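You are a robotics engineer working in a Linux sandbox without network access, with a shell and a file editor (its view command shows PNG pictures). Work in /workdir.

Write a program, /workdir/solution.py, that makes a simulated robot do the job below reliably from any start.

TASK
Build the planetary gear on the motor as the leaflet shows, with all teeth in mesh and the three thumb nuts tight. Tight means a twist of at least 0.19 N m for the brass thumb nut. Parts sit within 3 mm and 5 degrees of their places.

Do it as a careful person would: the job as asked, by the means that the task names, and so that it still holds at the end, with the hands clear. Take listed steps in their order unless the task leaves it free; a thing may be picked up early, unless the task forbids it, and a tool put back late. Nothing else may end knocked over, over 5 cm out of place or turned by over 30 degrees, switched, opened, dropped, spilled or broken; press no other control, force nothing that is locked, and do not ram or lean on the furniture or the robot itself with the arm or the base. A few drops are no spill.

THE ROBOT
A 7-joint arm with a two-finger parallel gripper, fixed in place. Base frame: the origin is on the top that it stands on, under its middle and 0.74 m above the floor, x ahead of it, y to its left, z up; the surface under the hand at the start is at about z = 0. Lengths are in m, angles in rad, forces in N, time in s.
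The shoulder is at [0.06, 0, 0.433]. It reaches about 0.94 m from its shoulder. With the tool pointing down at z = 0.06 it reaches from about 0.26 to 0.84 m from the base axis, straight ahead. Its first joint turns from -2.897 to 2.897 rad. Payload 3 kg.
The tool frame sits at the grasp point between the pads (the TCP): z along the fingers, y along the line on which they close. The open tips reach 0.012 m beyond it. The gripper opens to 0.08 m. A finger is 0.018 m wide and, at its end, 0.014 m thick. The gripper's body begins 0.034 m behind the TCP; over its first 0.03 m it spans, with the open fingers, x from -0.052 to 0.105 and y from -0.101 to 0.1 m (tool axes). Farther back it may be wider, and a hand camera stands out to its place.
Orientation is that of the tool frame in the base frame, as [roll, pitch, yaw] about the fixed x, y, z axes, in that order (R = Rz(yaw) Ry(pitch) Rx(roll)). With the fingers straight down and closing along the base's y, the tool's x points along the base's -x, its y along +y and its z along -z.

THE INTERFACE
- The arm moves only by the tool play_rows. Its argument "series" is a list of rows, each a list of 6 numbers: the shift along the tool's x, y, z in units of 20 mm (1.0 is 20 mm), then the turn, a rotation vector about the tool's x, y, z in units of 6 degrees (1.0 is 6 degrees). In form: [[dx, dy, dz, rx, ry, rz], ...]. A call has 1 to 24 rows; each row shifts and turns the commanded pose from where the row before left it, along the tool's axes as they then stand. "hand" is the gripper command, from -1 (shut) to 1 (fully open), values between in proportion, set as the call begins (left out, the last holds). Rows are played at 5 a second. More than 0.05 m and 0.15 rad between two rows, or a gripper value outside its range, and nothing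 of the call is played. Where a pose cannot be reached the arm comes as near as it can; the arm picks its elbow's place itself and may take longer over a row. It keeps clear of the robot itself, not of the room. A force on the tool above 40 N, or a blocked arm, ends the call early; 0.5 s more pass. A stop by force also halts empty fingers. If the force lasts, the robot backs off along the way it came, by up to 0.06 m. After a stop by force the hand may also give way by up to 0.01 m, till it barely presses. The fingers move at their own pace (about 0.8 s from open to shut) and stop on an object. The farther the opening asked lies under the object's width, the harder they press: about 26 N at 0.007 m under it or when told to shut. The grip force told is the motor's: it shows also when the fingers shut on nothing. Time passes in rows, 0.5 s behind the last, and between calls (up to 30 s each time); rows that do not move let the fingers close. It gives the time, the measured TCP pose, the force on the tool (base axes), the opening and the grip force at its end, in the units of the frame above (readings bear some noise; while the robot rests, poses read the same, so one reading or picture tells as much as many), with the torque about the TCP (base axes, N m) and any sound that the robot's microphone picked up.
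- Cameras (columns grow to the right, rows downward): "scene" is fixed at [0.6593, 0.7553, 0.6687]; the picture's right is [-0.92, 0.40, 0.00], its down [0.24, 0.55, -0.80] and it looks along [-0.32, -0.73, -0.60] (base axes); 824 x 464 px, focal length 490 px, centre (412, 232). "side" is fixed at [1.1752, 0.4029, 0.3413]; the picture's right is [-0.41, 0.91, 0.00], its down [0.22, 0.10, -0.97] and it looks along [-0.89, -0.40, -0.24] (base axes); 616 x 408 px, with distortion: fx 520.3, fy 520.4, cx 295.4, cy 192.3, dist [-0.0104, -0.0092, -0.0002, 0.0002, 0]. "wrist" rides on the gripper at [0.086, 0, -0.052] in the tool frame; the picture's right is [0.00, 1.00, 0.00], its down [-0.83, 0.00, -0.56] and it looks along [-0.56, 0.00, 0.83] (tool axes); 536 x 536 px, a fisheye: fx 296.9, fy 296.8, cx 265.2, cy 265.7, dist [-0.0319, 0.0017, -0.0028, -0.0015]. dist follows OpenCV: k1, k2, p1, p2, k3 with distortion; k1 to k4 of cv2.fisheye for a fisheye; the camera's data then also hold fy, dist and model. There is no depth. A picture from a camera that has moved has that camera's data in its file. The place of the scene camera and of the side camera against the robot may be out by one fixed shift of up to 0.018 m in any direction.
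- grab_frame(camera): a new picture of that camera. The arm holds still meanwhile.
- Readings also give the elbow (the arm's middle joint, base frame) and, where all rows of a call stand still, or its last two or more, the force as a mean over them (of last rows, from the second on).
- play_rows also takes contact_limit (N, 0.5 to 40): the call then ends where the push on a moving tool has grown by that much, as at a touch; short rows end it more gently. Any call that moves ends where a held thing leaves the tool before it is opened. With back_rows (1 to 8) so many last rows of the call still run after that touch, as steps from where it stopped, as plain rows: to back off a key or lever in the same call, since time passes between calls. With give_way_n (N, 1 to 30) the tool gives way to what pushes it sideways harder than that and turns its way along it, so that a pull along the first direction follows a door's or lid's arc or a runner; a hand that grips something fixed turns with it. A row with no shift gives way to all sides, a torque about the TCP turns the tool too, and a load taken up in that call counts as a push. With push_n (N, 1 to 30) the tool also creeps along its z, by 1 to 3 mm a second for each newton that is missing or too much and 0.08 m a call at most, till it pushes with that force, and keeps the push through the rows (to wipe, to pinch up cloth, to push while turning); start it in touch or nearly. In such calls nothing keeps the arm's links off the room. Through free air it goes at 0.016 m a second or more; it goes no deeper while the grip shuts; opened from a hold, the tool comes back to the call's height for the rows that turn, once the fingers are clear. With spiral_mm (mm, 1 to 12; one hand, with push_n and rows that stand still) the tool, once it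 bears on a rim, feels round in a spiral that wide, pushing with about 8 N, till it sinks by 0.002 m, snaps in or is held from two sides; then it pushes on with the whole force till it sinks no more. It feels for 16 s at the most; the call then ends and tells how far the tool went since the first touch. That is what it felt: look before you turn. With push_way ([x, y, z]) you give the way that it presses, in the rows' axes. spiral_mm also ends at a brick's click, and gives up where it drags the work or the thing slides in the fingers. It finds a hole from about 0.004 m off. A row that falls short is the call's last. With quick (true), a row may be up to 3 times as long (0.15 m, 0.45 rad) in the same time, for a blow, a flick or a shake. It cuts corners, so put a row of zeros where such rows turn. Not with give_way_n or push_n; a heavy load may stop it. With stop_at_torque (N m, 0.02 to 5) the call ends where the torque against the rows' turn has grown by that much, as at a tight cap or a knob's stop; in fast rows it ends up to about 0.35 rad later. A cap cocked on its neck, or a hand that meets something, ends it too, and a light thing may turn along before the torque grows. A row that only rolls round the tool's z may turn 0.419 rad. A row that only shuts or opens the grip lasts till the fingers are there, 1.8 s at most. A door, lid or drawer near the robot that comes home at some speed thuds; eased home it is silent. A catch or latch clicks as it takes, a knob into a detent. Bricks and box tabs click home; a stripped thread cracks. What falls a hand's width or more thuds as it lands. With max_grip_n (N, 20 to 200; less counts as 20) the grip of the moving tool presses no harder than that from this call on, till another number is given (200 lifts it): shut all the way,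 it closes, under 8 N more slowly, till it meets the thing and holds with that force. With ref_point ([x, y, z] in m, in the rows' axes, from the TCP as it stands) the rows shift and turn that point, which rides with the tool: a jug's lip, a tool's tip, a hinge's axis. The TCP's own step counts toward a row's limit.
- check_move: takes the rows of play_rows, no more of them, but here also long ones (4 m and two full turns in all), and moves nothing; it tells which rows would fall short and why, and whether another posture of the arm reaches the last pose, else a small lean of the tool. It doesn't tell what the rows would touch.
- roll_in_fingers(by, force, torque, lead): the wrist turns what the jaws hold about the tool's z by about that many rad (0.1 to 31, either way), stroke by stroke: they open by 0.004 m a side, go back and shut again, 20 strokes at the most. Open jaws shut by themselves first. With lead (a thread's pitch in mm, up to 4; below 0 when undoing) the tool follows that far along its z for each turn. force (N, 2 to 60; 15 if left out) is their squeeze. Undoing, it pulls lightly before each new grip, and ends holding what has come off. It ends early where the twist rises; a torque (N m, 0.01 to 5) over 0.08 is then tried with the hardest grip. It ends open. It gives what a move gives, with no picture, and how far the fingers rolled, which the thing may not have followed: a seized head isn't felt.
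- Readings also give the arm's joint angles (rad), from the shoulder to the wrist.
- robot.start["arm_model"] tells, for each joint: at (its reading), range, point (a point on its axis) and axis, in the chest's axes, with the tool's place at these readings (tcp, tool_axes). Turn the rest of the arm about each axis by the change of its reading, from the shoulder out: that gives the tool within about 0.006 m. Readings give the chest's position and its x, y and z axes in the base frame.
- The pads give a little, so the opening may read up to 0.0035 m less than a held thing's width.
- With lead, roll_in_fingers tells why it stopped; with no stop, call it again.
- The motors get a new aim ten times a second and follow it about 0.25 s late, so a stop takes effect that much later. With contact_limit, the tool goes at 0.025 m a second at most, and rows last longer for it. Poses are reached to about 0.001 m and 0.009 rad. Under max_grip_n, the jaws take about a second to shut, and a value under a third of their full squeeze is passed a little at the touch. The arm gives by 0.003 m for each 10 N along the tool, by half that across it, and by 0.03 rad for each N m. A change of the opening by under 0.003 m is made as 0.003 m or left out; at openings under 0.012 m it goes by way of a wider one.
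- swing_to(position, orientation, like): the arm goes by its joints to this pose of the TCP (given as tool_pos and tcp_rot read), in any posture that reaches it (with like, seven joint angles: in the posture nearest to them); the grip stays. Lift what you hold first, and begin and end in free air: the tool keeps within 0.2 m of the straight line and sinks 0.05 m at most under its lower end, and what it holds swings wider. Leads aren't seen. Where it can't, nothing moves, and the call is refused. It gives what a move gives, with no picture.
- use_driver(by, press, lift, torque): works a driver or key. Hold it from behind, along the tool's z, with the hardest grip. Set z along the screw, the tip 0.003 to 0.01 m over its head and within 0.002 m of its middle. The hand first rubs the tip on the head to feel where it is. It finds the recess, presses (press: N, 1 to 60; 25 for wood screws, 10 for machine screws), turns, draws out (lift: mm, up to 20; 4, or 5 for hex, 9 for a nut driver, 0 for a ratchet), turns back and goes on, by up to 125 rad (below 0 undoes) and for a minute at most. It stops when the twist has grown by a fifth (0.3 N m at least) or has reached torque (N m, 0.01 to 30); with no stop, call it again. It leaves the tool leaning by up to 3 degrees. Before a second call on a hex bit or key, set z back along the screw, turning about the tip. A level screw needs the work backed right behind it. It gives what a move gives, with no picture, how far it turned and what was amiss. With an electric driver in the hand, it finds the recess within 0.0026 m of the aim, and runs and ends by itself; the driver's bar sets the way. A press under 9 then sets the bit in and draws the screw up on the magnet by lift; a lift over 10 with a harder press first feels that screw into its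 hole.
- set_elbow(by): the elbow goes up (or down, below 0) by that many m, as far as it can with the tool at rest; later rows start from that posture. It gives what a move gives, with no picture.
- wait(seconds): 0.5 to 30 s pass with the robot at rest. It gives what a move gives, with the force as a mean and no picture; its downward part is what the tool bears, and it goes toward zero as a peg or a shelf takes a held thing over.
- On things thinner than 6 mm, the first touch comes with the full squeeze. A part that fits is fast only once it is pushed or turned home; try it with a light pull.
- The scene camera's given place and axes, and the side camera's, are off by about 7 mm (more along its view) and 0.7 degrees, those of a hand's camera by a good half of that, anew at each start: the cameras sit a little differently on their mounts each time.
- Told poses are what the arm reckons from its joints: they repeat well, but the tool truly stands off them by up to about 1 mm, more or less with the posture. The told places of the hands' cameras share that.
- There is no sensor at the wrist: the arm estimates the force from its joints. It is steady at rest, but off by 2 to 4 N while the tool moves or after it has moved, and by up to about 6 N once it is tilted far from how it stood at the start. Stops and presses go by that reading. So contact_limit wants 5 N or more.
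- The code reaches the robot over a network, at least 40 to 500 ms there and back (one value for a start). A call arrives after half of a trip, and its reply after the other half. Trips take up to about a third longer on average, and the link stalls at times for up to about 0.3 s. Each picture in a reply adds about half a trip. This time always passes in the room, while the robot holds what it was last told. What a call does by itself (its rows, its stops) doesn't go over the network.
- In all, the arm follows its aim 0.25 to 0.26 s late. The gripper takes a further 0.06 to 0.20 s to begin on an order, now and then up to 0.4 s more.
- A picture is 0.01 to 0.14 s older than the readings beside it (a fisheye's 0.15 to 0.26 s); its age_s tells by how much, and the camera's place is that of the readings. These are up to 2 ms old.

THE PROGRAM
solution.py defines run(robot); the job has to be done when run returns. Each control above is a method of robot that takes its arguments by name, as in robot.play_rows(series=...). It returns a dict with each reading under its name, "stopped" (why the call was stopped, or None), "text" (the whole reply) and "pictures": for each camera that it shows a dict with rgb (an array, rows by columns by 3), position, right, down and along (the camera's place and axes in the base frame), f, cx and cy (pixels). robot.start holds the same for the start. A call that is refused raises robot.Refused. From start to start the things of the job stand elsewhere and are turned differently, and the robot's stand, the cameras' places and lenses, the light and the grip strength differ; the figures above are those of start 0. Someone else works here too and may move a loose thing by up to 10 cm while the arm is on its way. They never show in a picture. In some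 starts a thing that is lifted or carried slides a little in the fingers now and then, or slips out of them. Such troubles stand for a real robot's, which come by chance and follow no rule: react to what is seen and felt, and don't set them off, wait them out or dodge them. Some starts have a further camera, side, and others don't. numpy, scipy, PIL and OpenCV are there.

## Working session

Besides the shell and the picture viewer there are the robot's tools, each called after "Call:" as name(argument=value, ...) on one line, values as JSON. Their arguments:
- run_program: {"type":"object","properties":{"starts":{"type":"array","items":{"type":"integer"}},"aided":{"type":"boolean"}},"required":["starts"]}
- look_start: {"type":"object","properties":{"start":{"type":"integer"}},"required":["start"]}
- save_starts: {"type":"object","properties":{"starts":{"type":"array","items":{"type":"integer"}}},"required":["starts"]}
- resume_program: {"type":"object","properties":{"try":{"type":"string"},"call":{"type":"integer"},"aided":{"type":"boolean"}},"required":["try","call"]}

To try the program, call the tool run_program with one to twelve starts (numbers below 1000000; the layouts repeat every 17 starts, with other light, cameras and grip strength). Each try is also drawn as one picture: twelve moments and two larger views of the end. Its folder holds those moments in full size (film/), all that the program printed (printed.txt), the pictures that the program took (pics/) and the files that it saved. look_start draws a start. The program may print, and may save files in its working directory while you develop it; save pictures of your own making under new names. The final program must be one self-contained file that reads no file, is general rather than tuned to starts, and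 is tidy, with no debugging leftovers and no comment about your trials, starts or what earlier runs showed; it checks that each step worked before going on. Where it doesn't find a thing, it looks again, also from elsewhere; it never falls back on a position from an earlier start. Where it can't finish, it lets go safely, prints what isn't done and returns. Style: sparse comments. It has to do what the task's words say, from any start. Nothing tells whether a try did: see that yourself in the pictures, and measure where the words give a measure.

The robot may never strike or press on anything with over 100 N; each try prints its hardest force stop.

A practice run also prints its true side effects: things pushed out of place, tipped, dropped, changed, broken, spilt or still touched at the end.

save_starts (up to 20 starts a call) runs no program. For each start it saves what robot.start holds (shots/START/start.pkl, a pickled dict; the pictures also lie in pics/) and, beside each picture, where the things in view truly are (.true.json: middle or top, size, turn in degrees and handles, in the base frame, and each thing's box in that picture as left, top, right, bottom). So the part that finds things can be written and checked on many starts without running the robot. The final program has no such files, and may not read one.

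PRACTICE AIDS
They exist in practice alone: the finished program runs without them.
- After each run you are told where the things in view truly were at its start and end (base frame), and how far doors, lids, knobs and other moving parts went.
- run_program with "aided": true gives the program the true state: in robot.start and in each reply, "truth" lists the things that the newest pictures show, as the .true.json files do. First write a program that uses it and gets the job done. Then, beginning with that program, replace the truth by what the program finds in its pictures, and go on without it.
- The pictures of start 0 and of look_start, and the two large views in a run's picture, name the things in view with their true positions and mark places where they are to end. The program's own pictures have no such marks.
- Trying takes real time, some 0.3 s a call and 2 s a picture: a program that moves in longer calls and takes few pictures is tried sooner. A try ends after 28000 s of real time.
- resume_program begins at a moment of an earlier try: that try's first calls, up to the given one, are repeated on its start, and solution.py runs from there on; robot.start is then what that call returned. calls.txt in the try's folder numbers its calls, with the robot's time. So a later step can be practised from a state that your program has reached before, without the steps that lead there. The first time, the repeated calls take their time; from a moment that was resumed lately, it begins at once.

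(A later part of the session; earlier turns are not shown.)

Call:
run_program(starts=[2001,2002,2003,2004,2005,2006,2007,2008,2009,2010,2011,2012], aided=false)

```text
start 2001: the program ran to its end; ended at 1466 s after 638 calls; force stops 0; side effects: none; picture: runs/041_start2001/film.png
truly, at the start (base frame, m): sun gear middle [0.157, 0.572, 0.009], turned -158.0 degrees; ring gear middle [0.389, 0.44, 0.009], turned -69.0 degrees; retainer middle [0.307, 0.214, 0.005], turned 162.0 degrees; brass bush middle [0.217, 0.594, 0.01], turned 38.0 degrees; planet gear middle [0.34, 0.747, 0.009], turned 169.0 degrees; brass bush middle [0.054, 0.483, 0.01], turned 142.0 degrees; planet gear middle [0.027, 0.576, 0.009], turned -12.0 degrees; brass bush middle [0.083, 0.598, 0.01], turned 148.0 degrees; planet gear middle [0.083, 0.775, 0.009], turned 43.0 degrees; brass thumb nut middle [0.366, 0.566, 0.007], turned 76.0 degrees; brass thumb nut middle [0.189, 0.705, 0.007], turned 109.0 degrees; brass thumb nut middle [0.175, 0.758, 0.007], turned 11.0 degrees; leaflet middle [-0.14, 0.442, 0.133], turned 87.0 degrees
truly, at the end (base frame, m): sun gear middle [0.175, 0.45, 0.081], turned 89.0 degrees; ring gear middle [0.176, 0.449, 0.081], turned 30.0 degrees; retainer middle [0.166, 0.45, 0.096], turned 89.0 degrees; brass bush middle [0.19, 0.424, 0.081], turned 131.0 degrees; planet gear middle [0.191, 0.475, 0.081], turned 132.0 degrees; brass bush middle [0.145, 0.45, 0.081], turned -55.0 degrees; planet gear middle [0.146, 0.45, 0.081], turned 18.0 degrees; brass bush middle [0.19, 0.476, 0.081], turned 129.0 degrees; planet gear middle [0.19, 0.425, 0.081], turned -14.0 degrees; brass thumb nut middle [0.145, 0.45, 0.108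], turned 107.0 degrees; brass thumb nut middle [0.19, 0.424, 0.108], turned 120.0 degrees; brass thumb nut middle [0.19, 0.476, 0.108], turned -68.0 degrees; leaflet middle [-0.14, 0.442, 0.133], turned 87.0 degrees

start 2002: the program ran to its end; ended at 1528 s after 675 calls; force stops 0; side effects: none; picture: runs/041_start2002/film.png
truly, at the start (base frame, m): sun gear middle [0.407, 0.613, 0.009], turned 19.0 degrees; ring gear middle [0.191, 0.314, 0.009], turned -145.0 degrees; retainer middle [-0.068, 0.428, 0.005], turned -103.0 degrees; brass bush middle [0.322, 0.59, 0.01], turned -28.0 degrees; planet gear middle [0.04, 0.37, 0.009], turned -106.0 degrees; brass bush middle [0.255, 0.483, 0.01], turned 134.0 degrees; planet gear middle [0.106, 0.636, 0.009], turned -44.0 degrees; brass bush middle [0.225, 0.553, 0.01], turned 171.0 degrees; planet gear middle [0.274, 0.528, 0.009], turned -100.0 degrees; brass thumb nut middle [0.25, 0.684, 0.007], turned 105.0 degrees; brass thumb nut middle [0.252, 0.758, 0.007], turned -11.0 degrees; brass thumb nut middle [0.472, 0.496, 0.007], turned 127.0 degrees
truly, at the end (base frame, m): sun gear middle [0.088, 0.477, 0.081], turned 44.0 degrees; ring gear middle [0.088, 0.478, 0.081], turned 75.0 degrees; retainer middle [0.097, 0.479, 0.096], turned -75.0 degrees; brass bush middle [0.117, 0.485, 0.081], turned -73.0 degrees; planet gear middle [0.067, 0.498, 0.081], turned 1.0 degrees; brass bush middle [0.067, 0.499, 0.081], turned -137.0 degrees; planet gear middle [0.081, 0.449, 0.081], turned 90.0 degrees; brass bush middle [0.081, 0.449, 0.081], turned 16.0 degrees; planet gear middle [0.117, 0.485, 0.081], turned -148.0 degrees; brass thumb nut middle [0.067, 0.499, 0.108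], turned 153.0 degrees; brass thumb nut middle [0.081, 0.448, 0.108], turned -163.0 degrees; brass thumb nut middle [0.117, 0.485, 0.108], turned 82.0 degrees; leaflet middle [-0.083, 0.726, 0.133], turned 48.0 degrees

start 2003: the program ran to its end; ended at 1425 s after 647 calls; force stops 0; side effects: none; picture: runs/041_start2003/film.png
truly, at the start (base frame, m): sun gear middle [0.593, 0.005, 0.009], turned -73.0 degrees; ring gear middle [0.181, -0.314, 0.009], turned -56.0 degrees; retainer middle [0.284, -0.154, 0.005], turned 84.0 degrees; brass bush middle [0.549, -0.262, 0.01], turned -122.0 degrees; planet gear middle [0.595, -0.099, 0.009], turned 142.0 degrees; brass bush middle [0.668, -0.196, 0.01], turned -80.0 degrees; planet gear middle [0.354, -0.294, 0.009], turned -41.0 degrees; brass bush middle [0.706, -0.006, 0.01], turned 18.0 degrees; planet gear middle [0.688, -0.06, 0.009], turned 126.0 degrees; brass thumb nut middle [0.621, -0.243, 0.007], turned -174.0 degrees; brass thumb nut middle [0.429, -0.004, 0.007], turned 12.0 degrees; brass thumb nut middle [0.872, -0.149, 0.007], turned -147.0 degrees; leaflet middle [0.472, 0.151, 0.133], turned -2.0 degrees
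truly, at the end (base frame, m): sun gear middle [0.45, -0.175, 0.081], turned -1.0 degrees; ring gear middle [0.45, -0.176, 0.081], turned 70.0 degrees; retainer middle [0.45, -0.166, 0.096], turned 0.0 degrees; brass bush middle [0.45, -0.145, 0.081], turned -153.0 degrees; planet gear middle [0.424, -0.19, 0.081], turned 106.0 degrees; brass bush middle [0.424, -0.19, 0.081], turned -37.0 degrees; planet gear middle [0.45, -0.146, 0.081], turned 136.0 degrees; brass bush middle [0.476, -0.19, 0.081], turned -86.0 degrees; planet gear middle [0.475, -0.19, 0.081], turned 106.0 degrees; brass thumb nut middle [0.424, -0.19, 0.108], turned 94.0 degrees; brass thumb nut middle [0.45, -0.145, 0.108], turned -111.0 degrees; brass thumb nut middle [0.476, -0.19, 0.108], turned 130.0 degrees; leaflet middle [0.472, 0.151, 0.133], turned -2.0 degrees

start 2004: the program ran to its end; ended at 1689 s after 764 calls; force stops 0; side effects: none; picture: runs/041_start2004/film.png
truly, at the start (base frame, m): sun gear middle [0.525, 0.558, 0.009], turned 91.0 degrees; ring gear middle [0.331, 0.341, 0.009], turned 28.0 degrees; retainer middle [0.268, 0.005, 0.005], turned -1.0 degrees; brass bush middle [0.534, 0.091, 0.01], turned -84.0 degrees; planet gear middle [0.555, 0.351, 0.009], turned -40.0 degrees; brass bush middle [0.759, 0.404, 0.01], turned 3.0 degrees; planet gear middle [0.675, 0.29, 0.009], turned 125.0 degrees; brass bush middle [0.562, 0.197, 0.01], turned 15.0 degrees; planet gear middle [0.443, 0.395, 0.009], turned -116.0 degrees; brass thumb nut middle [0.518, 0.173, 0.007], turned 66.0 degrees; brass thumb nut middle [0.574, 0.52, 0.007], turned -48.0 degrees; brass thumb nut middle [0.49, 0.447, 0.007], turned -22.0 degrees; leaflet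 middle [0.205, 0.491, 0.133], turned 41.0 degrees
truly, at the end (base frame, m): sun gear middle [0.406, 0.23, 0.081], turned 44.0 degrees; ring gear middle [0.406, 0.229, 0.081], turned -75.0 degrees; retainer middle [0.404, 0.221, 0.096], turned 165.0 degrees; brass bush middle [0.398, 0.201, 0.081], turned -25.0 degrees; planet gear middle [0.399, 0.2, 0.081], turned 1.0 degrees; brass bush middle [0.435, 0.237, 0.081], turned -58.0 degrees; planet gear middle [0.435, 0.237, 0.081], turned 120.0 degrees; brass bush middle [0.385, 0.251, 0.081], turned 121.0 degrees; planet gear middle [0.385, 0.25, 0.081], turned -88.0 degrees; brass thumb nut middle [0.385, 0.251, 0.108], turned -1.0 degrees; brass thumb nut middle [0.436, 0.238, 0.108], turned -75.0 degrees; brass thumb nut middle [0.399, 0.201, 0.108], turned -21.0 degrees; leaflet middle [0.205, 0.491, 0.133], turned 41.0 degrees

start 2005: the program ran to its end; ended at 1443 s after 614 calls; force stops 0; side effects: none; picture: runs/041_start2005/film.png
truly, at the start (base frame, m): sun gear middle [0.859, 0.259, 0.009], turned -122.0 degrees; ring gear middle [0.221, 0.202, 0.009], turned 154.0 degrees; retainer middle [0.061, 0.369, 0.005], turned -3.0 degrees; brass bush middle [0.724, 0.18, 0.01], turned -93.0 degrees; planet gear middle [0.436, 0.031, 0.009], turned -31.0 degrees; brass bush middle [0.732, 0.407, 0.01], turned 138.0 degrees; planet gear middle [0.452, 0.102, 0.009], turned 110.0 degrees; brass bush middle [0.57, 0.413, 0.01], turned -22.0 degrees; planet gear middle [0.564, 0.251, 0.009], turned -34.0 degrees; brass thumb nut middle [0.816, 0.076, 0.007], turned 176.0 degrees; brass thumb nut middle [0.34, 0.398, 0.007], turned 38.0 degrees; brass thumb nut middle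 [0.79, 0.175, 0.007], turned 4.0 degrees
truly, at the end (base frame, m): sun gear middle [0.4, 0.275, 0.081], turned 0.0 degrees; ring gear middle [0.4, 0.275, 0.081], turned 100.0 degrees; retainer middle [0.4, 0.283, 0.096], turned 0.0 degrees; brass bush middle [0.374, 0.26, 0.081], turned 100.0 degrees; planet gear middle [0.426, 0.26, 0.081], turned -75.0 degrees; brass bush middle [0.426, 0.26, 0.081], turned 19.0 degrees; planet gear middle [0.374, 0.26, 0.081], turned -15.0 degrees; brass bush middle [0.4, 0.305, 0.081], turned 9.0 degrees; planet gear middle [0.4, 0.304, 0.081], turned 15.0 degrees; brass thumb nut middle [0.426, 0.26, 0.108], turned 132.0 degrees; brass thumb nut middle [0.4, 0.305, 0.108], turned 138.0 degrees; brass thumb nut middle [0.374, 0.26, 0.108], turned -20.0 degrees; leaflet middle [0.307, 0.602, 0.133], turned -4.0 degrees

start 2006: the program ran to its end; ended at 1609 s after 667 calls; force stops 0; side effects: none; picture: runs/041_start2006/film.png
truly, at the start (base frame, m): sun gear middle [0.316, -0.211, 0.009], turned 52.0 degrees; ring gear middle [0.435, 0.219, 0.009], turned 69.0 degrees; retainer middle [0.554, 0.32, 0.005], turned 36.0 degrees; brass bush middle [0.462, -0.101, 0.01], turned 77.0 degrees; planet gear middle [0.504, 0.096, 0.009], turned -175.0 degrees; brass bush middle [0.346, -0.138, 0.01], turned 117.0 degrees; planet gear middle [0.023, -0.267, 0.009], turned 117.0 degrees; brass bush middle [0.235, -0.105, 0.01], turned -149.0 degrees; planet gear middle [0.17, 0.067, 0.009], turned -121.0 degrees; brass thumb nut middle [0.403, -0.137, 0.007], turned -133.0 degrees; brass thumb nut middle [0.197, -0.169, 0.007], turned -7.0 degrees; brass thumb nut middle [0.235, -0.306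, 0.007], turned -136.0 degrees; sticky notes middle [0.269, -0.622, 0.005], turned -142.0 degrees; leaflet middle [0.637, -0.213, 0.133], turned -131.0 degrees
truly, at the end (base frame, m): sun gear middle [0.406, 0.018, 0.081], turned -135.0 degrees; ring gear middle [0.406, 0.018, 0.081], turned -35.0 degrees; retainer middle [0.409, 0.026, 0.096], turned -16.0 degrees; brass bush middle [0.428, -0.004, 0.081], turned -88.0 degrees; planet gear middle [0.428, -0.003, 0.081], turned -60.0 degrees; brass bush middle [0.414, 0.046, 0.081], turned -108.0 degrees; planet gear middle [0.377, 0.01, 0.081], turned -121.0 degrees; planet gear middle [0.414, 0.046, 0.081], turned -59.0 degrees; brass thumb nut middle [0.428, -0.003, 0.108], turned -166.0 degrees; brass thumb nut middle [0.378, 0.01, 0.108], turned 52.0 degrees; brass thumb nut middle [0.414, 0.047, 0.108], turned -56.0 degrees; leaflet middle [0.637, -0.213, 0.133], turned -131.0 degrees

start 2007: the program ran to its end; ended at 1436 s after 640 calls; force stops 0; side effects: none; picture: runs/041_start2007/film.png
truly, at the start (base frame, m): sun gear middle [0.748, 0.392, 0.009], turned 7.0 degrees; ring gear middle [0.31, 0.089, 0.009], turned -25.0 degrees; retainer middle [0.249, -0.084, 0.005], turned -167.0 degrees; brass bush middle [0.582, 0.241, 0.01], turned 60.0 degrees; planet gear middle [0.413, 0.634, 0.009], turned 154.0 degrees; brass bush middle [0.185, 0.239, 0.01], turned 71.0 degrees; planet gear middle [0.547, 0.311, 0.009], turned 75.0 degrees; brass bush middle [0.199, 0.364, 0.01], turned -77.0 degrees; planet gear middle [0.499, 0.548, 0.009], turned -56.0 degrees; brass thumb nut middle [0.483, 0.409, 0.007], turned -17.0 degrees; brass thumb nut middle [0.42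, 0.527, 0.007], turned -12.0 degrees; brass thumb nut middle [0.446, 0.349, 0.007], turned 133.0 degrees
truly, at the end (base frame, m): sun gear middle [0.371, 0.265, 0.081], turned 42.0 degrees; ring gear middle [0.372, 0.265, 0.081], turned 5.0 degrees; retainer middle [0.369, 0.257, 0.096], turned 165.0 degrees; brass bush middle [0.4, 0.272, 0.081], turned 49.0 degrees; planet gear middle [0.4, 0.272, 0.081], turned 122.0 degrees; planet gear middle [0.351, 0.286, 0.081], turned 151.0 degrees; brass bush middle [0.364, 0.236, 0.081], turned -138.0 degrees; planet gear middle [0.363, 0.236, 0.081], turned -27.0 degrees; brass thumb nut middle [0.35, 0.286, 0.108], turned -31.0 degrees; brass thumb nut middle [0.4, 0.273, 0.108], turned 11.0 degrees; brass thumb nut middle [0.363, 0.236, 0.108], turned 145.0 degrees; leaflet middle [0.101, 0.458, 0.133], turned 47.0 degrees

start 2008: the program ran to its end; ended at 1614 s after 770 calls; force stops 0; side effects: none; picture: runs/041_start2008/film.png
truly, at the start (base frame, m): sun gear middle [0.358, 0.71, 0.009], turned -129.0 degrees; ring gear middle [0.191, 0.268, 0.009], turned 133.0 degrees; retainer middle [0.264, 0.008, 0.005], turned 138.0 degrees; brass bush middle [0.518, 0.292, 0.01], turned 24.0 degrees; planet gear middle [0.518, 0.396, 0.009], turned 139.0 degrees; brass bush middle [0.418, 0.706, 0.01], turned -52.0 degrees; planet gear middle [0.54, 0.504, 0.009], turned -76.0 degrees; brass bush middle [0.359, 0.579, 0.01], turned 11.0 degrees; planet gear middle [0.262, 0.505, 0.009], turned -42.0 degrees; brass thumb nut middle [0.704, 0.319, 0.007], turned 134.0 degrees; brass thumb nut middle [0.444, 0.587, 0.007], turned 127.0 degrees; brass thumb nut middle [0.636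, 0.569, 0.007], turned 45.0 degrees
truly, at the end (base frame, m): sun gear middle [0.371, 0.336, 0.081], turned 45.0 degrees; ring gear middle [0.371, 0.335, 0.081], turned 115.0 degrees; retainer middle [0.369, 0.328, 0.096], turned 165.0 degrees; brass bush middle [0.35, 0.357, 0.081], turned 38.0 degrees; planet gear middle [0.35, 0.356, 0.081], turned -148.0 degrees; brass bush middle [0.4, 0.343, 0.081], turned -87.0 degrees; planet gear middle [0.4, 0.343, 0.081], turned -120.0 degrees; brass bush middle [0.363, 0.307, 0.081], turned -34.0 degrees; planet gear middle [0.364, 0.306, 0.081], turned 0.0 degrees; brass thumb nut middle [0.363, 0.307, 0.108], turned 164.0 degrees; brass thumb nut middle [0.35, 0.357, 0.108], turned 91.0 degrees; brass thumb nut middle [0.4, 0.344, 0.108], turned 23.0 degrees; leaflet middle [0.109, 0.553, 0.133], turned 48.0 degrees

start 2009: the program ran to its end; ended at 1021 s after 582 calls; force stops 0; side effects: gear planet0 on the floor; picture: runs/041_start2009/film.png
truly, at the start (base frame, m): sun gear middle [0.256, 0.565, 0.009], turned 99.0 degrees; ring gear middle [0.095, 0.267, 0.009], turned 41.0 degrees; retainer middle [0.217, 0.097, 0.005], turned -168.0 degrees; brass bush middle [0.378, 0.701, 0.01], turned -178.0 degrees; planet gear middle [0.259, 0.781, 0.009], turned -148.0 degrees; brass bush middle [0.468, 0.559, 0.01], turned -22.0 degrees; planet gear middle [0.432, 0.72, 0.009], turned -160.0 degrees; brass bush middle [0.318, 0.365, 0.01], turned -115.0 degrees; planet gear middle [0.551, 0.637, 0.009], turned 88.0 degrees; brass thumb nut middle [0.352, 0.653, 0.007], turned 56.0 degrees; brass thumb nut middle [0.553, 0.416, 0.007], turned 160.0 degrees; brass thumb nut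 middle [0.46, 0.493, 0.007], turned -36.0 degrees; leaflet middle [-0.083, 0.561, 0.133], turned 49.0 degrees
truly, at the end (base frame, m): sun gear middle [0.23, 0.407, 0.081], turned 45.0 degrees; ring gear middle [0.43, 0.168, 0.009], turned -6.0 degrees; retainer middle [0.432, 0.398, 0.005], turned -162.0 degrees; brass bush middle [0.258, 0.414, 0.082], turned 2.0 degrees; planet gear middle [1.465, 2.301, -0.723], turned -134.0 degrees; brass bush middle [0.222, 0.377, 0.082], turned 82.0 degrees; planet gear middle [0.209, 0.428, 0.081], turned -120.0 degrees; brass bush middle [0.209, 0.428, 0.082], turned 6.0 degrees; planet gear middle [0.222, 0.377, 0.081], turned -119.0 degrees; brass thumb nut middle [0.368, 0.266, 0.007], turned 37.0 degrees; brass thumb nut middle [0.509, 0.247, 0.007], turned 139.0 degrees; brass thumb nut middle [0.429, 0.327, 0.007], turned -39.0 degrees
Trouble: no planet is to be found.
Not done: planet 3, ring 1, retainer 1, nut 1, nut 2, nut 3

start 2010: the program ran to its end; ended at 1641 s after 774 calls; force stops 0; side effects: none; picture: runs/041_start2010/film.png
truly, at the start (base frame, m): sun gear middle [0.787, 0.2, 0.009], turned 129.0 degrees; ring gear middle [0.491, 0.021, 0.009], turned -52.0 degrees; retainer middle [0.228, -0.044, 0.005], turned 11.0 degrees; brass bush middle [0.726, 0.378, 0.01], turned 35.0 degrees; planet gear middle [0.528, 0.27, 0.009], turned -40.0 degrees; brass bush middle [0.405, 0.322, 0.01], turned -130.0 degrees; planet gear middle [0.706, 0.495, 0.009], turned -18.0 degrees; brass bush middle [0.487, 0.313, 0.01], turned -156.0 degrees; planet gear middle [0.572, 0.346, 0.009], turned -93.0 degrees; brass thumb nut middle [0.34, 0.096, 0.007], turned -41.0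 degrees; brass thumb nut middle [0.558, 0.101, 0.007], turned 41.0 degrees; brass thumb nut middle [0.319, 0.259, 0.007], turned -101.0 degrees
truly, at the end (base frame, m): sun gear middle [0.442, 0.194, 0.081], turned 46.0 degrees; ring gear middle [0.442, 0.195, 0.081], turned -125.0 degrees; retainer middle [0.44, 0.186, 0.096], turned 164.0 degrees; brass bush middle [0.471, 0.202, 0.081], turned -69.0 degrees; planet gear middle [0.434, 0.166, 0.081], turned -1.0 degrees; brass bush middle [0.434, 0.165, 0.081], turned -10.0 degrees; planet gear middle [0.47, 0.202, 0.081], turned -62.0 degrees; planet gear middle [0.421, 0.215, 0.081], turned -2.0 degrees; brass thumb nut middle [0.434, 0.165, 0.108], turned -13.0 degrees; brass thumb nut middle [0.471, 0.202, 0.108], turned 42.0 degrees; brass thumb nut middle [0.421, 0.216, 0.108], turned -36.0 degrees; leaflet middle [0.273, 0.466, 0.133], turned 39.0 degrees

start 2011: the program ran to its end; ended at 1761 s after 815 calls; force stops 0; side effects: none; picture: runs/041_start2011/film.png
truly, at the start (base frame, m): sun gear middle [0.312, 0.484, 0.009], turned -31.0 degrees; ring gear middle [0.306, 0.186, 0.009], turned 172.0 degrees; retainer middle [0.059, 0.299, 0.005], turned 19.0 degrees; brass bush middle [0.444, 0.602, 0.01], turned -163.0 degrees; planet gear middle [0.37, 0.326, 0.009], turned 89.0 degrees; brass bush middle [0.198, 0.57, 0.01], turned -18.0 degrees; planet gear middle [0.52, 0.329, 0.009], turned -139.0 degrees; brass bush middle [0.324, 0.602, 0.01], turned 4.0 degrees; planet gear middle [0.426, 0.706, 0.009], turned 148.0 degrees; brass thumb nut middle [0.321, 0.654, 0.007], turned 48.0 degrees; brass thumb nut middle [0.349, 0.553, 0.007], turned 111.0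 degrees; brass thumb nut middle [0.374, 0.679, 0.007], turned 166.0 degrees; leaflet middle [-0.034, 0.594, 0.133], turned 46.0 degrees
truly, at the end (base frame, m): sun gear middle [0.23, 0.406, 0.081], turned 44.0 degrees; ring gear middle [0.23, 0.405, 0.081], turned -175.0 degrees; retainer middle [0.224, 0.413, 0.096], turned 44.0 degrees; brass bush middle [0.259, 0.414, 0.081], turned -177.0 degrees; planet gear middle [0.208, 0.427, 0.081], turned -148.0 degrees; brass bush middle [0.208, 0.427, 0.081], turned -24.0 degrees; planet gear middle [0.222, 0.377, 0.081], turned 90.0 degrees; brass bush middle [0.222, 0.377, 0.081], turned -163.0 degrees; planet gear middle [0.259, 0.414, 0.081], turned 89.0 degrees; brass thumb nut middle [0.259, 0.414, 0.108], turned 57.0 degrees; brass thumb nut middle [0.209, 0.428, 0.108], turned 128.0 degrees; brass thumb nut middle [0.222, 0.378, 0.108], turned -14.0 degrees; leaflet middle [-0.034, 0.594, 0.133], turned 46.0 degrees

start 2012: the program ran to its end; ended at 1707 s after 751 calls; force stops 0; side effects: none; picture: runs/041_start2012/film.png
truly, at the start (base frame, m): sun gear middle [0.468, 0.353, 0.009], turned 66.0 degrees; ring gear middle [0.243, 0.139, 0.009], turned 41.0 degrees; retainer middle [0.286, -0.057, 0.005], turned -36.0 degrees; brass bush middle [0.48, 0.585, 0.01], turned 93.0 degrees; planet gear middle [0.758, 0.349, 0.009], turned 41.0 degrees; brass bush middle [0.419, 0.095, 0.01], turned 2.0 degrees; planet gear middle [0.485, 0.209, 0.009], turned -96.0 degrees; brass bush middle [0.369, 0.436, 0.01], turned -161.0 degrees; planet gear middle [0.552, 0.299, 0.009], turned -170.0 degrees; brass thumb nut middle [0.177, 0.213, 0.007], turned -56.0 degrees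; brass thumb nut middle [0.465, 0.444, 0.007], turned 130.0 degrees; brass thumb nut middle [0.556, 0.507, 0.007], turned -179.0 degrees; leaflet middle [0.177, 0.452, 0.133], turned 52.0 degrees
truly, at the end (base frame, m): sun gear middle [0.371, 0.265, 0.081], turned 44.0 degrees; ring gear middle [0.371, 0.265, 0.081], turned -5.0 degrees; retainer middle [0.369, 0.256, 0.096], turned 165.0 degrees; brass bush middle [0.4, 0.273, 0.081], turned 64.0 degrees; planet gear middle [0.4, 0.272, 0.081], turned -30.0 degrees; brass bush middle [0.363, 0.236, 0.081], turned 109.0 degrees; planet gear middle [0.35, 0.286, 0.081], turned -120.0 degrees; brass bush middle [0.35, 0.286, 0.081], turned -150.0 degrees; planet gear middle [0.363, 0.236, 0.081], turned -150.0 degrees; brass thumb nut middle [0.4, 0.273, 0.108], turned 37.0 degrees; brass thumb nut middle [0.35, 0.286, 0.108], turned -57.0 degrees; brass thumb nut middle [0.363, 0.236, 0.108], turned -176.0 degrees; leaflet middle [0.177, 0.452, 0.133], turned 52.0 degrees
```

View /workdir/runs/041_start2009/film.png

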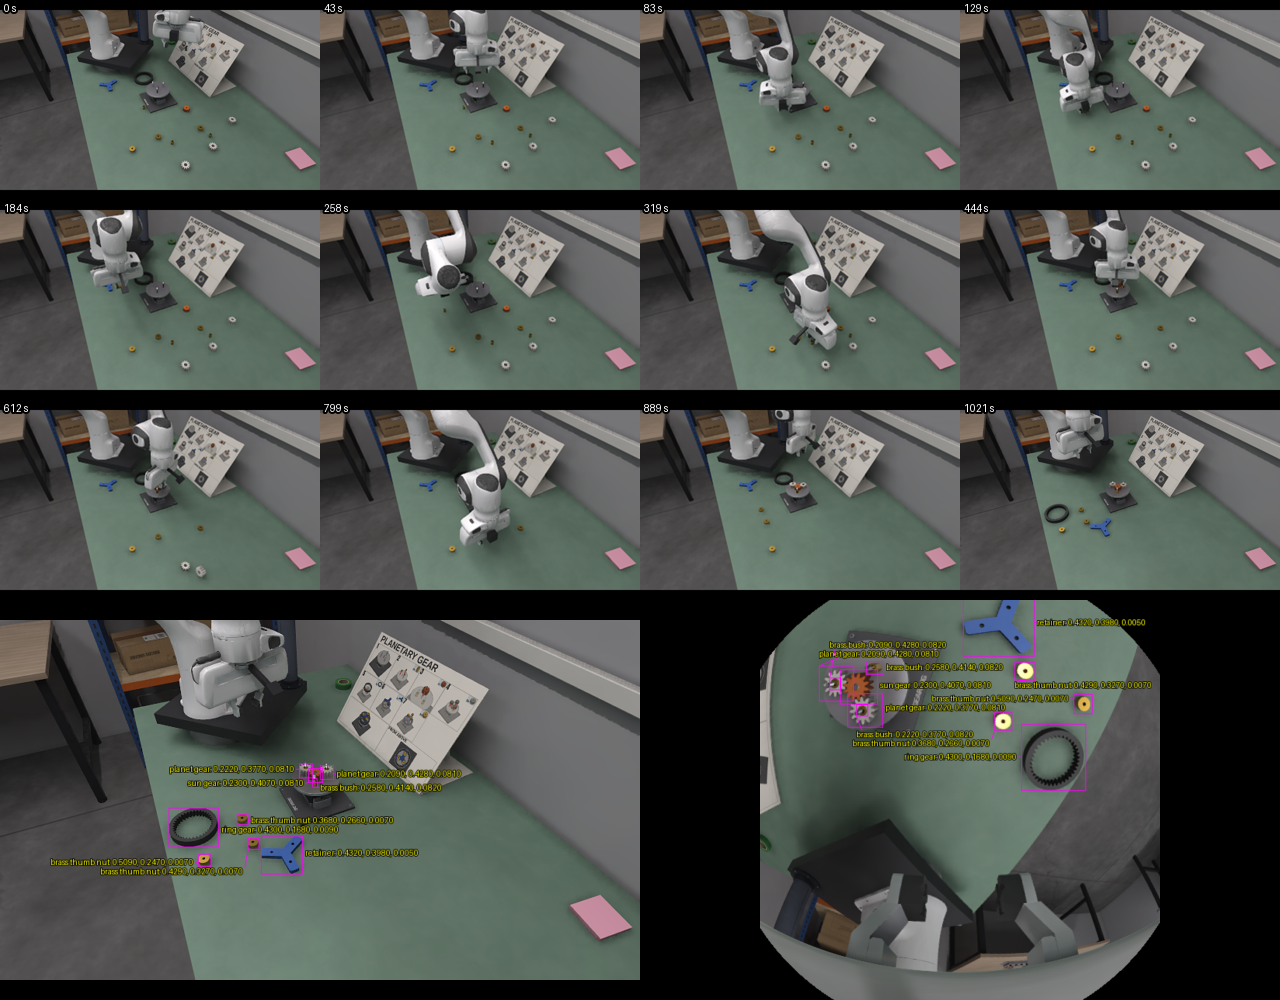

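```bash
cd /workdir; cat runs/041_start2009/printed.txt; wc -l runs/041_start2009/calls.txt; head -c 1500 runs/041_start2009/calls.txt; ls runs/041_start2009 | head; ls runs/041_start2009/pics | wc -l
```

```text
Trouble: no planet is to be found.
Not done: planet 3, ring 1, retainer 1, nut 1, nut 2, nut 3
582 runs/041_start2009/calls.txt
1 3.7 s play_rows
2 5.0 s swing_to
3 5.8 s play_rows
4 6.0 s grab_frame
5 9.1 s swing_to
6 9.9 s play_rows
7 10.1 s grab_frame
8 13.1 s swing_to
9 14.0 s play_rows
10 14.1 s grab_frame
11 17.2 s swing_to
12 18.1 s play_rows
13 18.2 s grab_frame
14 27.7 s swing_to
15 28.6 s play_rows
16 28.7 s grab_frame
17 31.3 s swing_to
18 32.1 s play_rows
19 32.3 s grab_frame
20 38.3 s swing_to
21 39.5 s play_rows
22 39.7 s grab_frame
23 41.9 s play_rows
24 42.0 s grab_frame
25 43.3 s play_rows
26 45.4 s swing_to
27 46.6 s play_rows
28 46.8 s grab_frame
29 49.0 s play_rows
30 49.1 s grab_frame
31 50.4 s play_rows
32 52.4 s swing_to
33 53.6 s play_rows
34 53.7 s grab_frame
35 55.9 s play_rows
36 56.1 s grab_frame
37 57.3 s play_rows
38 59.4 s swing_to
39 60.6 s play_rows
40 60.8 s grab_frame
41 76.6 s play_rows
42 79.0 s swing_to
43 80.8 s play_rows
44 80.9 s grab_frame
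45 83.3 s play_rows
46 85.1 s play_rows
47 89.7 s swing_to
48 91.7 s play_rows
49 91.9 s grab_frame
50 94.5 s play_rows
51 95.9 s play_rows
52 96.0 s grab_frame
53 97.6 s play_rows
54 99.8 s play_rows
55 103.3 s play_rows
56 104.2 s swing_to
57 106.3 s play_rows
58 107.7 s play_rows
59 111.0 s play_rows
60 112.5 s play_rows
61 113.9 s play_rows
62 115.9 s play_rows
63 121.0 s swing_to
64 122.9 s play_rows
65 123.0 s grab_frame
66 124.8 s play_rows
67 126.3 s play_rows
68 126.4 s grab_frame
69 129.0 s play_rows
70 130.9 s play_rows
71 131.1 s grab_frame
72 132.7 s play_rows
73 134.7 s play_rows
74 137.7 s play_rows
75 139.2 scalls.txt
film
film.png
pics
printed.txt
solution.py
244
```

```bash
cd /workdir; awk '$2>540 && $2<680' runs/041_start2009/calls.txt | tr '\n' ';' ; echo; ls runs/041_start2009/pics | grep png | tr '\n' ' '; ls runs/041_start2009/film
```

```text
301 541.2 s play_rows;302 541.3 s grab_frame;303 543.0 s play_rows;304 543.2 s grab_frame;305 544.9 s play_rows;306 548.4 s swing_to;307 550.2 s play_rows;308 550.3 s grab_frame;309 553.9 s play_rows;310 555.7 s play_rows;311 558.3 s swing_to;312 560.5 s play_rows;313 560.7 s grab_frame;314 563.4 s play_rows;315 564.8 s play_rows;316 564.9 s grab_frame;317 566.5 s play_rows;318 568.8 s play_rows;319 573.9 s play_rows;320 575.6 s swing_to;321 577.9 s play_rows;322 579.6 s play_rows;323 582.7 s play_rows;324 584.1 s play_rows;325 585.8 s play_rows;326 587.5 s play_rows;327 587.6 s grab_frame;328 589.5 s play_rows;329 591.5 s play_rows;330 591.6 s grab_frame;331 594.3 s play_rows;332 595.8 s play_rows;333 595.9 s grab_frame;334 597.6 s play_rows;335 599.7 s play_rows;336 605.2 s play_rows;337 606.6 s play_rows;338 608.6 s swing_to;339 609.8 s play_rows;340 610.0 s grab_frame;341 611.7 s play_rows;342 613.1 s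 play_rows;343 617.5 s swing_to;344 618.7 s play_rows;345 618.9 s grab_frame;346 620.6 s play_rows;347 624.1 s swing_to;348 625.9 s play_rows;349 626.1 s grab_frame;350 629.5 s play_rows;351 631.4 s play_rows;352 633.6 s swing_to;353 635.7 s play_rows;354 635.9 s grab_frame;355 638.6 s play_rows;356 640.2 s play_rows;357 640.4 s grab_frame;358 642.0 s play_rows;359 644.4 s play_rows;360 648.2 s play_rows;361 649.9 s swing_to;362 651.9 s play_rows;363 653.4 s play_rows;364 656.6 s play_rows;365 658.1 s play_rows;366 659.8 s play_rows;367 661.5 s play_rows;368 661.7 s grab_frame;369 663.5 s play_rows;370 665.3 s play_rows;371 665.4 s grab_frame;372 668.1 s play_rows;373 669.8 s play_rows;374 670.0 s grab_frame;375 671.6 s play_rows;376 673.7 s play_rows;377 679.2 s play_rows;
000_scene.png 000_side.png 000_wrist.png 005_wrist.png 008_wrist.png 012_wrist.png 015_wrist.png 020_wrist.png 023_wrist.png 027_wrist.png 029_wrist.png 034_wrist.png 037_wrist.png 041_wrist.png 044_wrist.png 048_wrist.png 053_wrist.png 060_wrist.png 064_wrist.png 080_wrist.png 083_wrist.png 087_wrist.png 095_wrist.png 099_wrist.png 102_wrist.png 107_wrist.png 112_wrist.png 134_wrist.png 139_wrist.png 144_wrist.png 166_wrist.png 169_wrist.png 172_wrist.png 179_wrist.png 193_wrist.png 197_wrist.png 201_wrist.png 205_wrist.png 208_wrist.png 214_wrist.png 228_wrist.png 232_wrist.png 235_wrist.png 238_wrist.png 246_wrist.png 259_wrist.png 263_wrist.png 269_wrist.png 272_wrist.png 278_wrist.png 290_wrist.png 294_wrist.png 299_wrist.png 304_wrist.png 307_wrist.png 319_wrist.png 322_wrist.png 325_wrist.png 332_wrist.png 343_wrist.png 345_wrist.png 350_wrist.png 355_wrist.png 358_wrist.png 370_wrist.png 373_wrist.png 376_wrist.png 383_wrist.png 389_wrist.png 393_wrist.png 398_wrist.png 401_wrist.png 413_wrist.png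 416_wrist.png 419_wrist.png 427_wrist.png 436_wrist.png 441_wrist.png 445_wrist.png 450_wrist.png 453_wrist.png 456_wrist.png 459_wrist.png 462_wrist.png 465_wrist.png 468_wrist.png 471_wrist.png 474_wrist.png 478_wrist.png 480_wrist.png 483_wrist.png 486_wrist.png 489_wrist.png 492_wrist.png 495_wrist.png 498_wrist.png 501_wrist.png 504_wrist.png 508_wrist.png 511_wrist.png 524_wrist.png 527_wrist.png 530_wrist.png 533_wrist.png 537_wrist.png 550_wrist.png 553_wrist.png 556_wrist.png 562_wrist.png 565_wrist.png 578_wrist.png 581_wrist.png 584_wrist.png 587_wrist.png 591_wrist.png 604_wrist.png 607_wrist.png 610_wrist.png 615_wrist.png 619_wrist.png 632_wrist.png 635_wrist.png 00_0s.png
01_43s.png
02_83s.png
03_129s.png
04_184s.png
05_258s.png
06_319s.png
07_444s.png
08_612s.png
09_799s.png
10_889s.png
11_1021s.png
```

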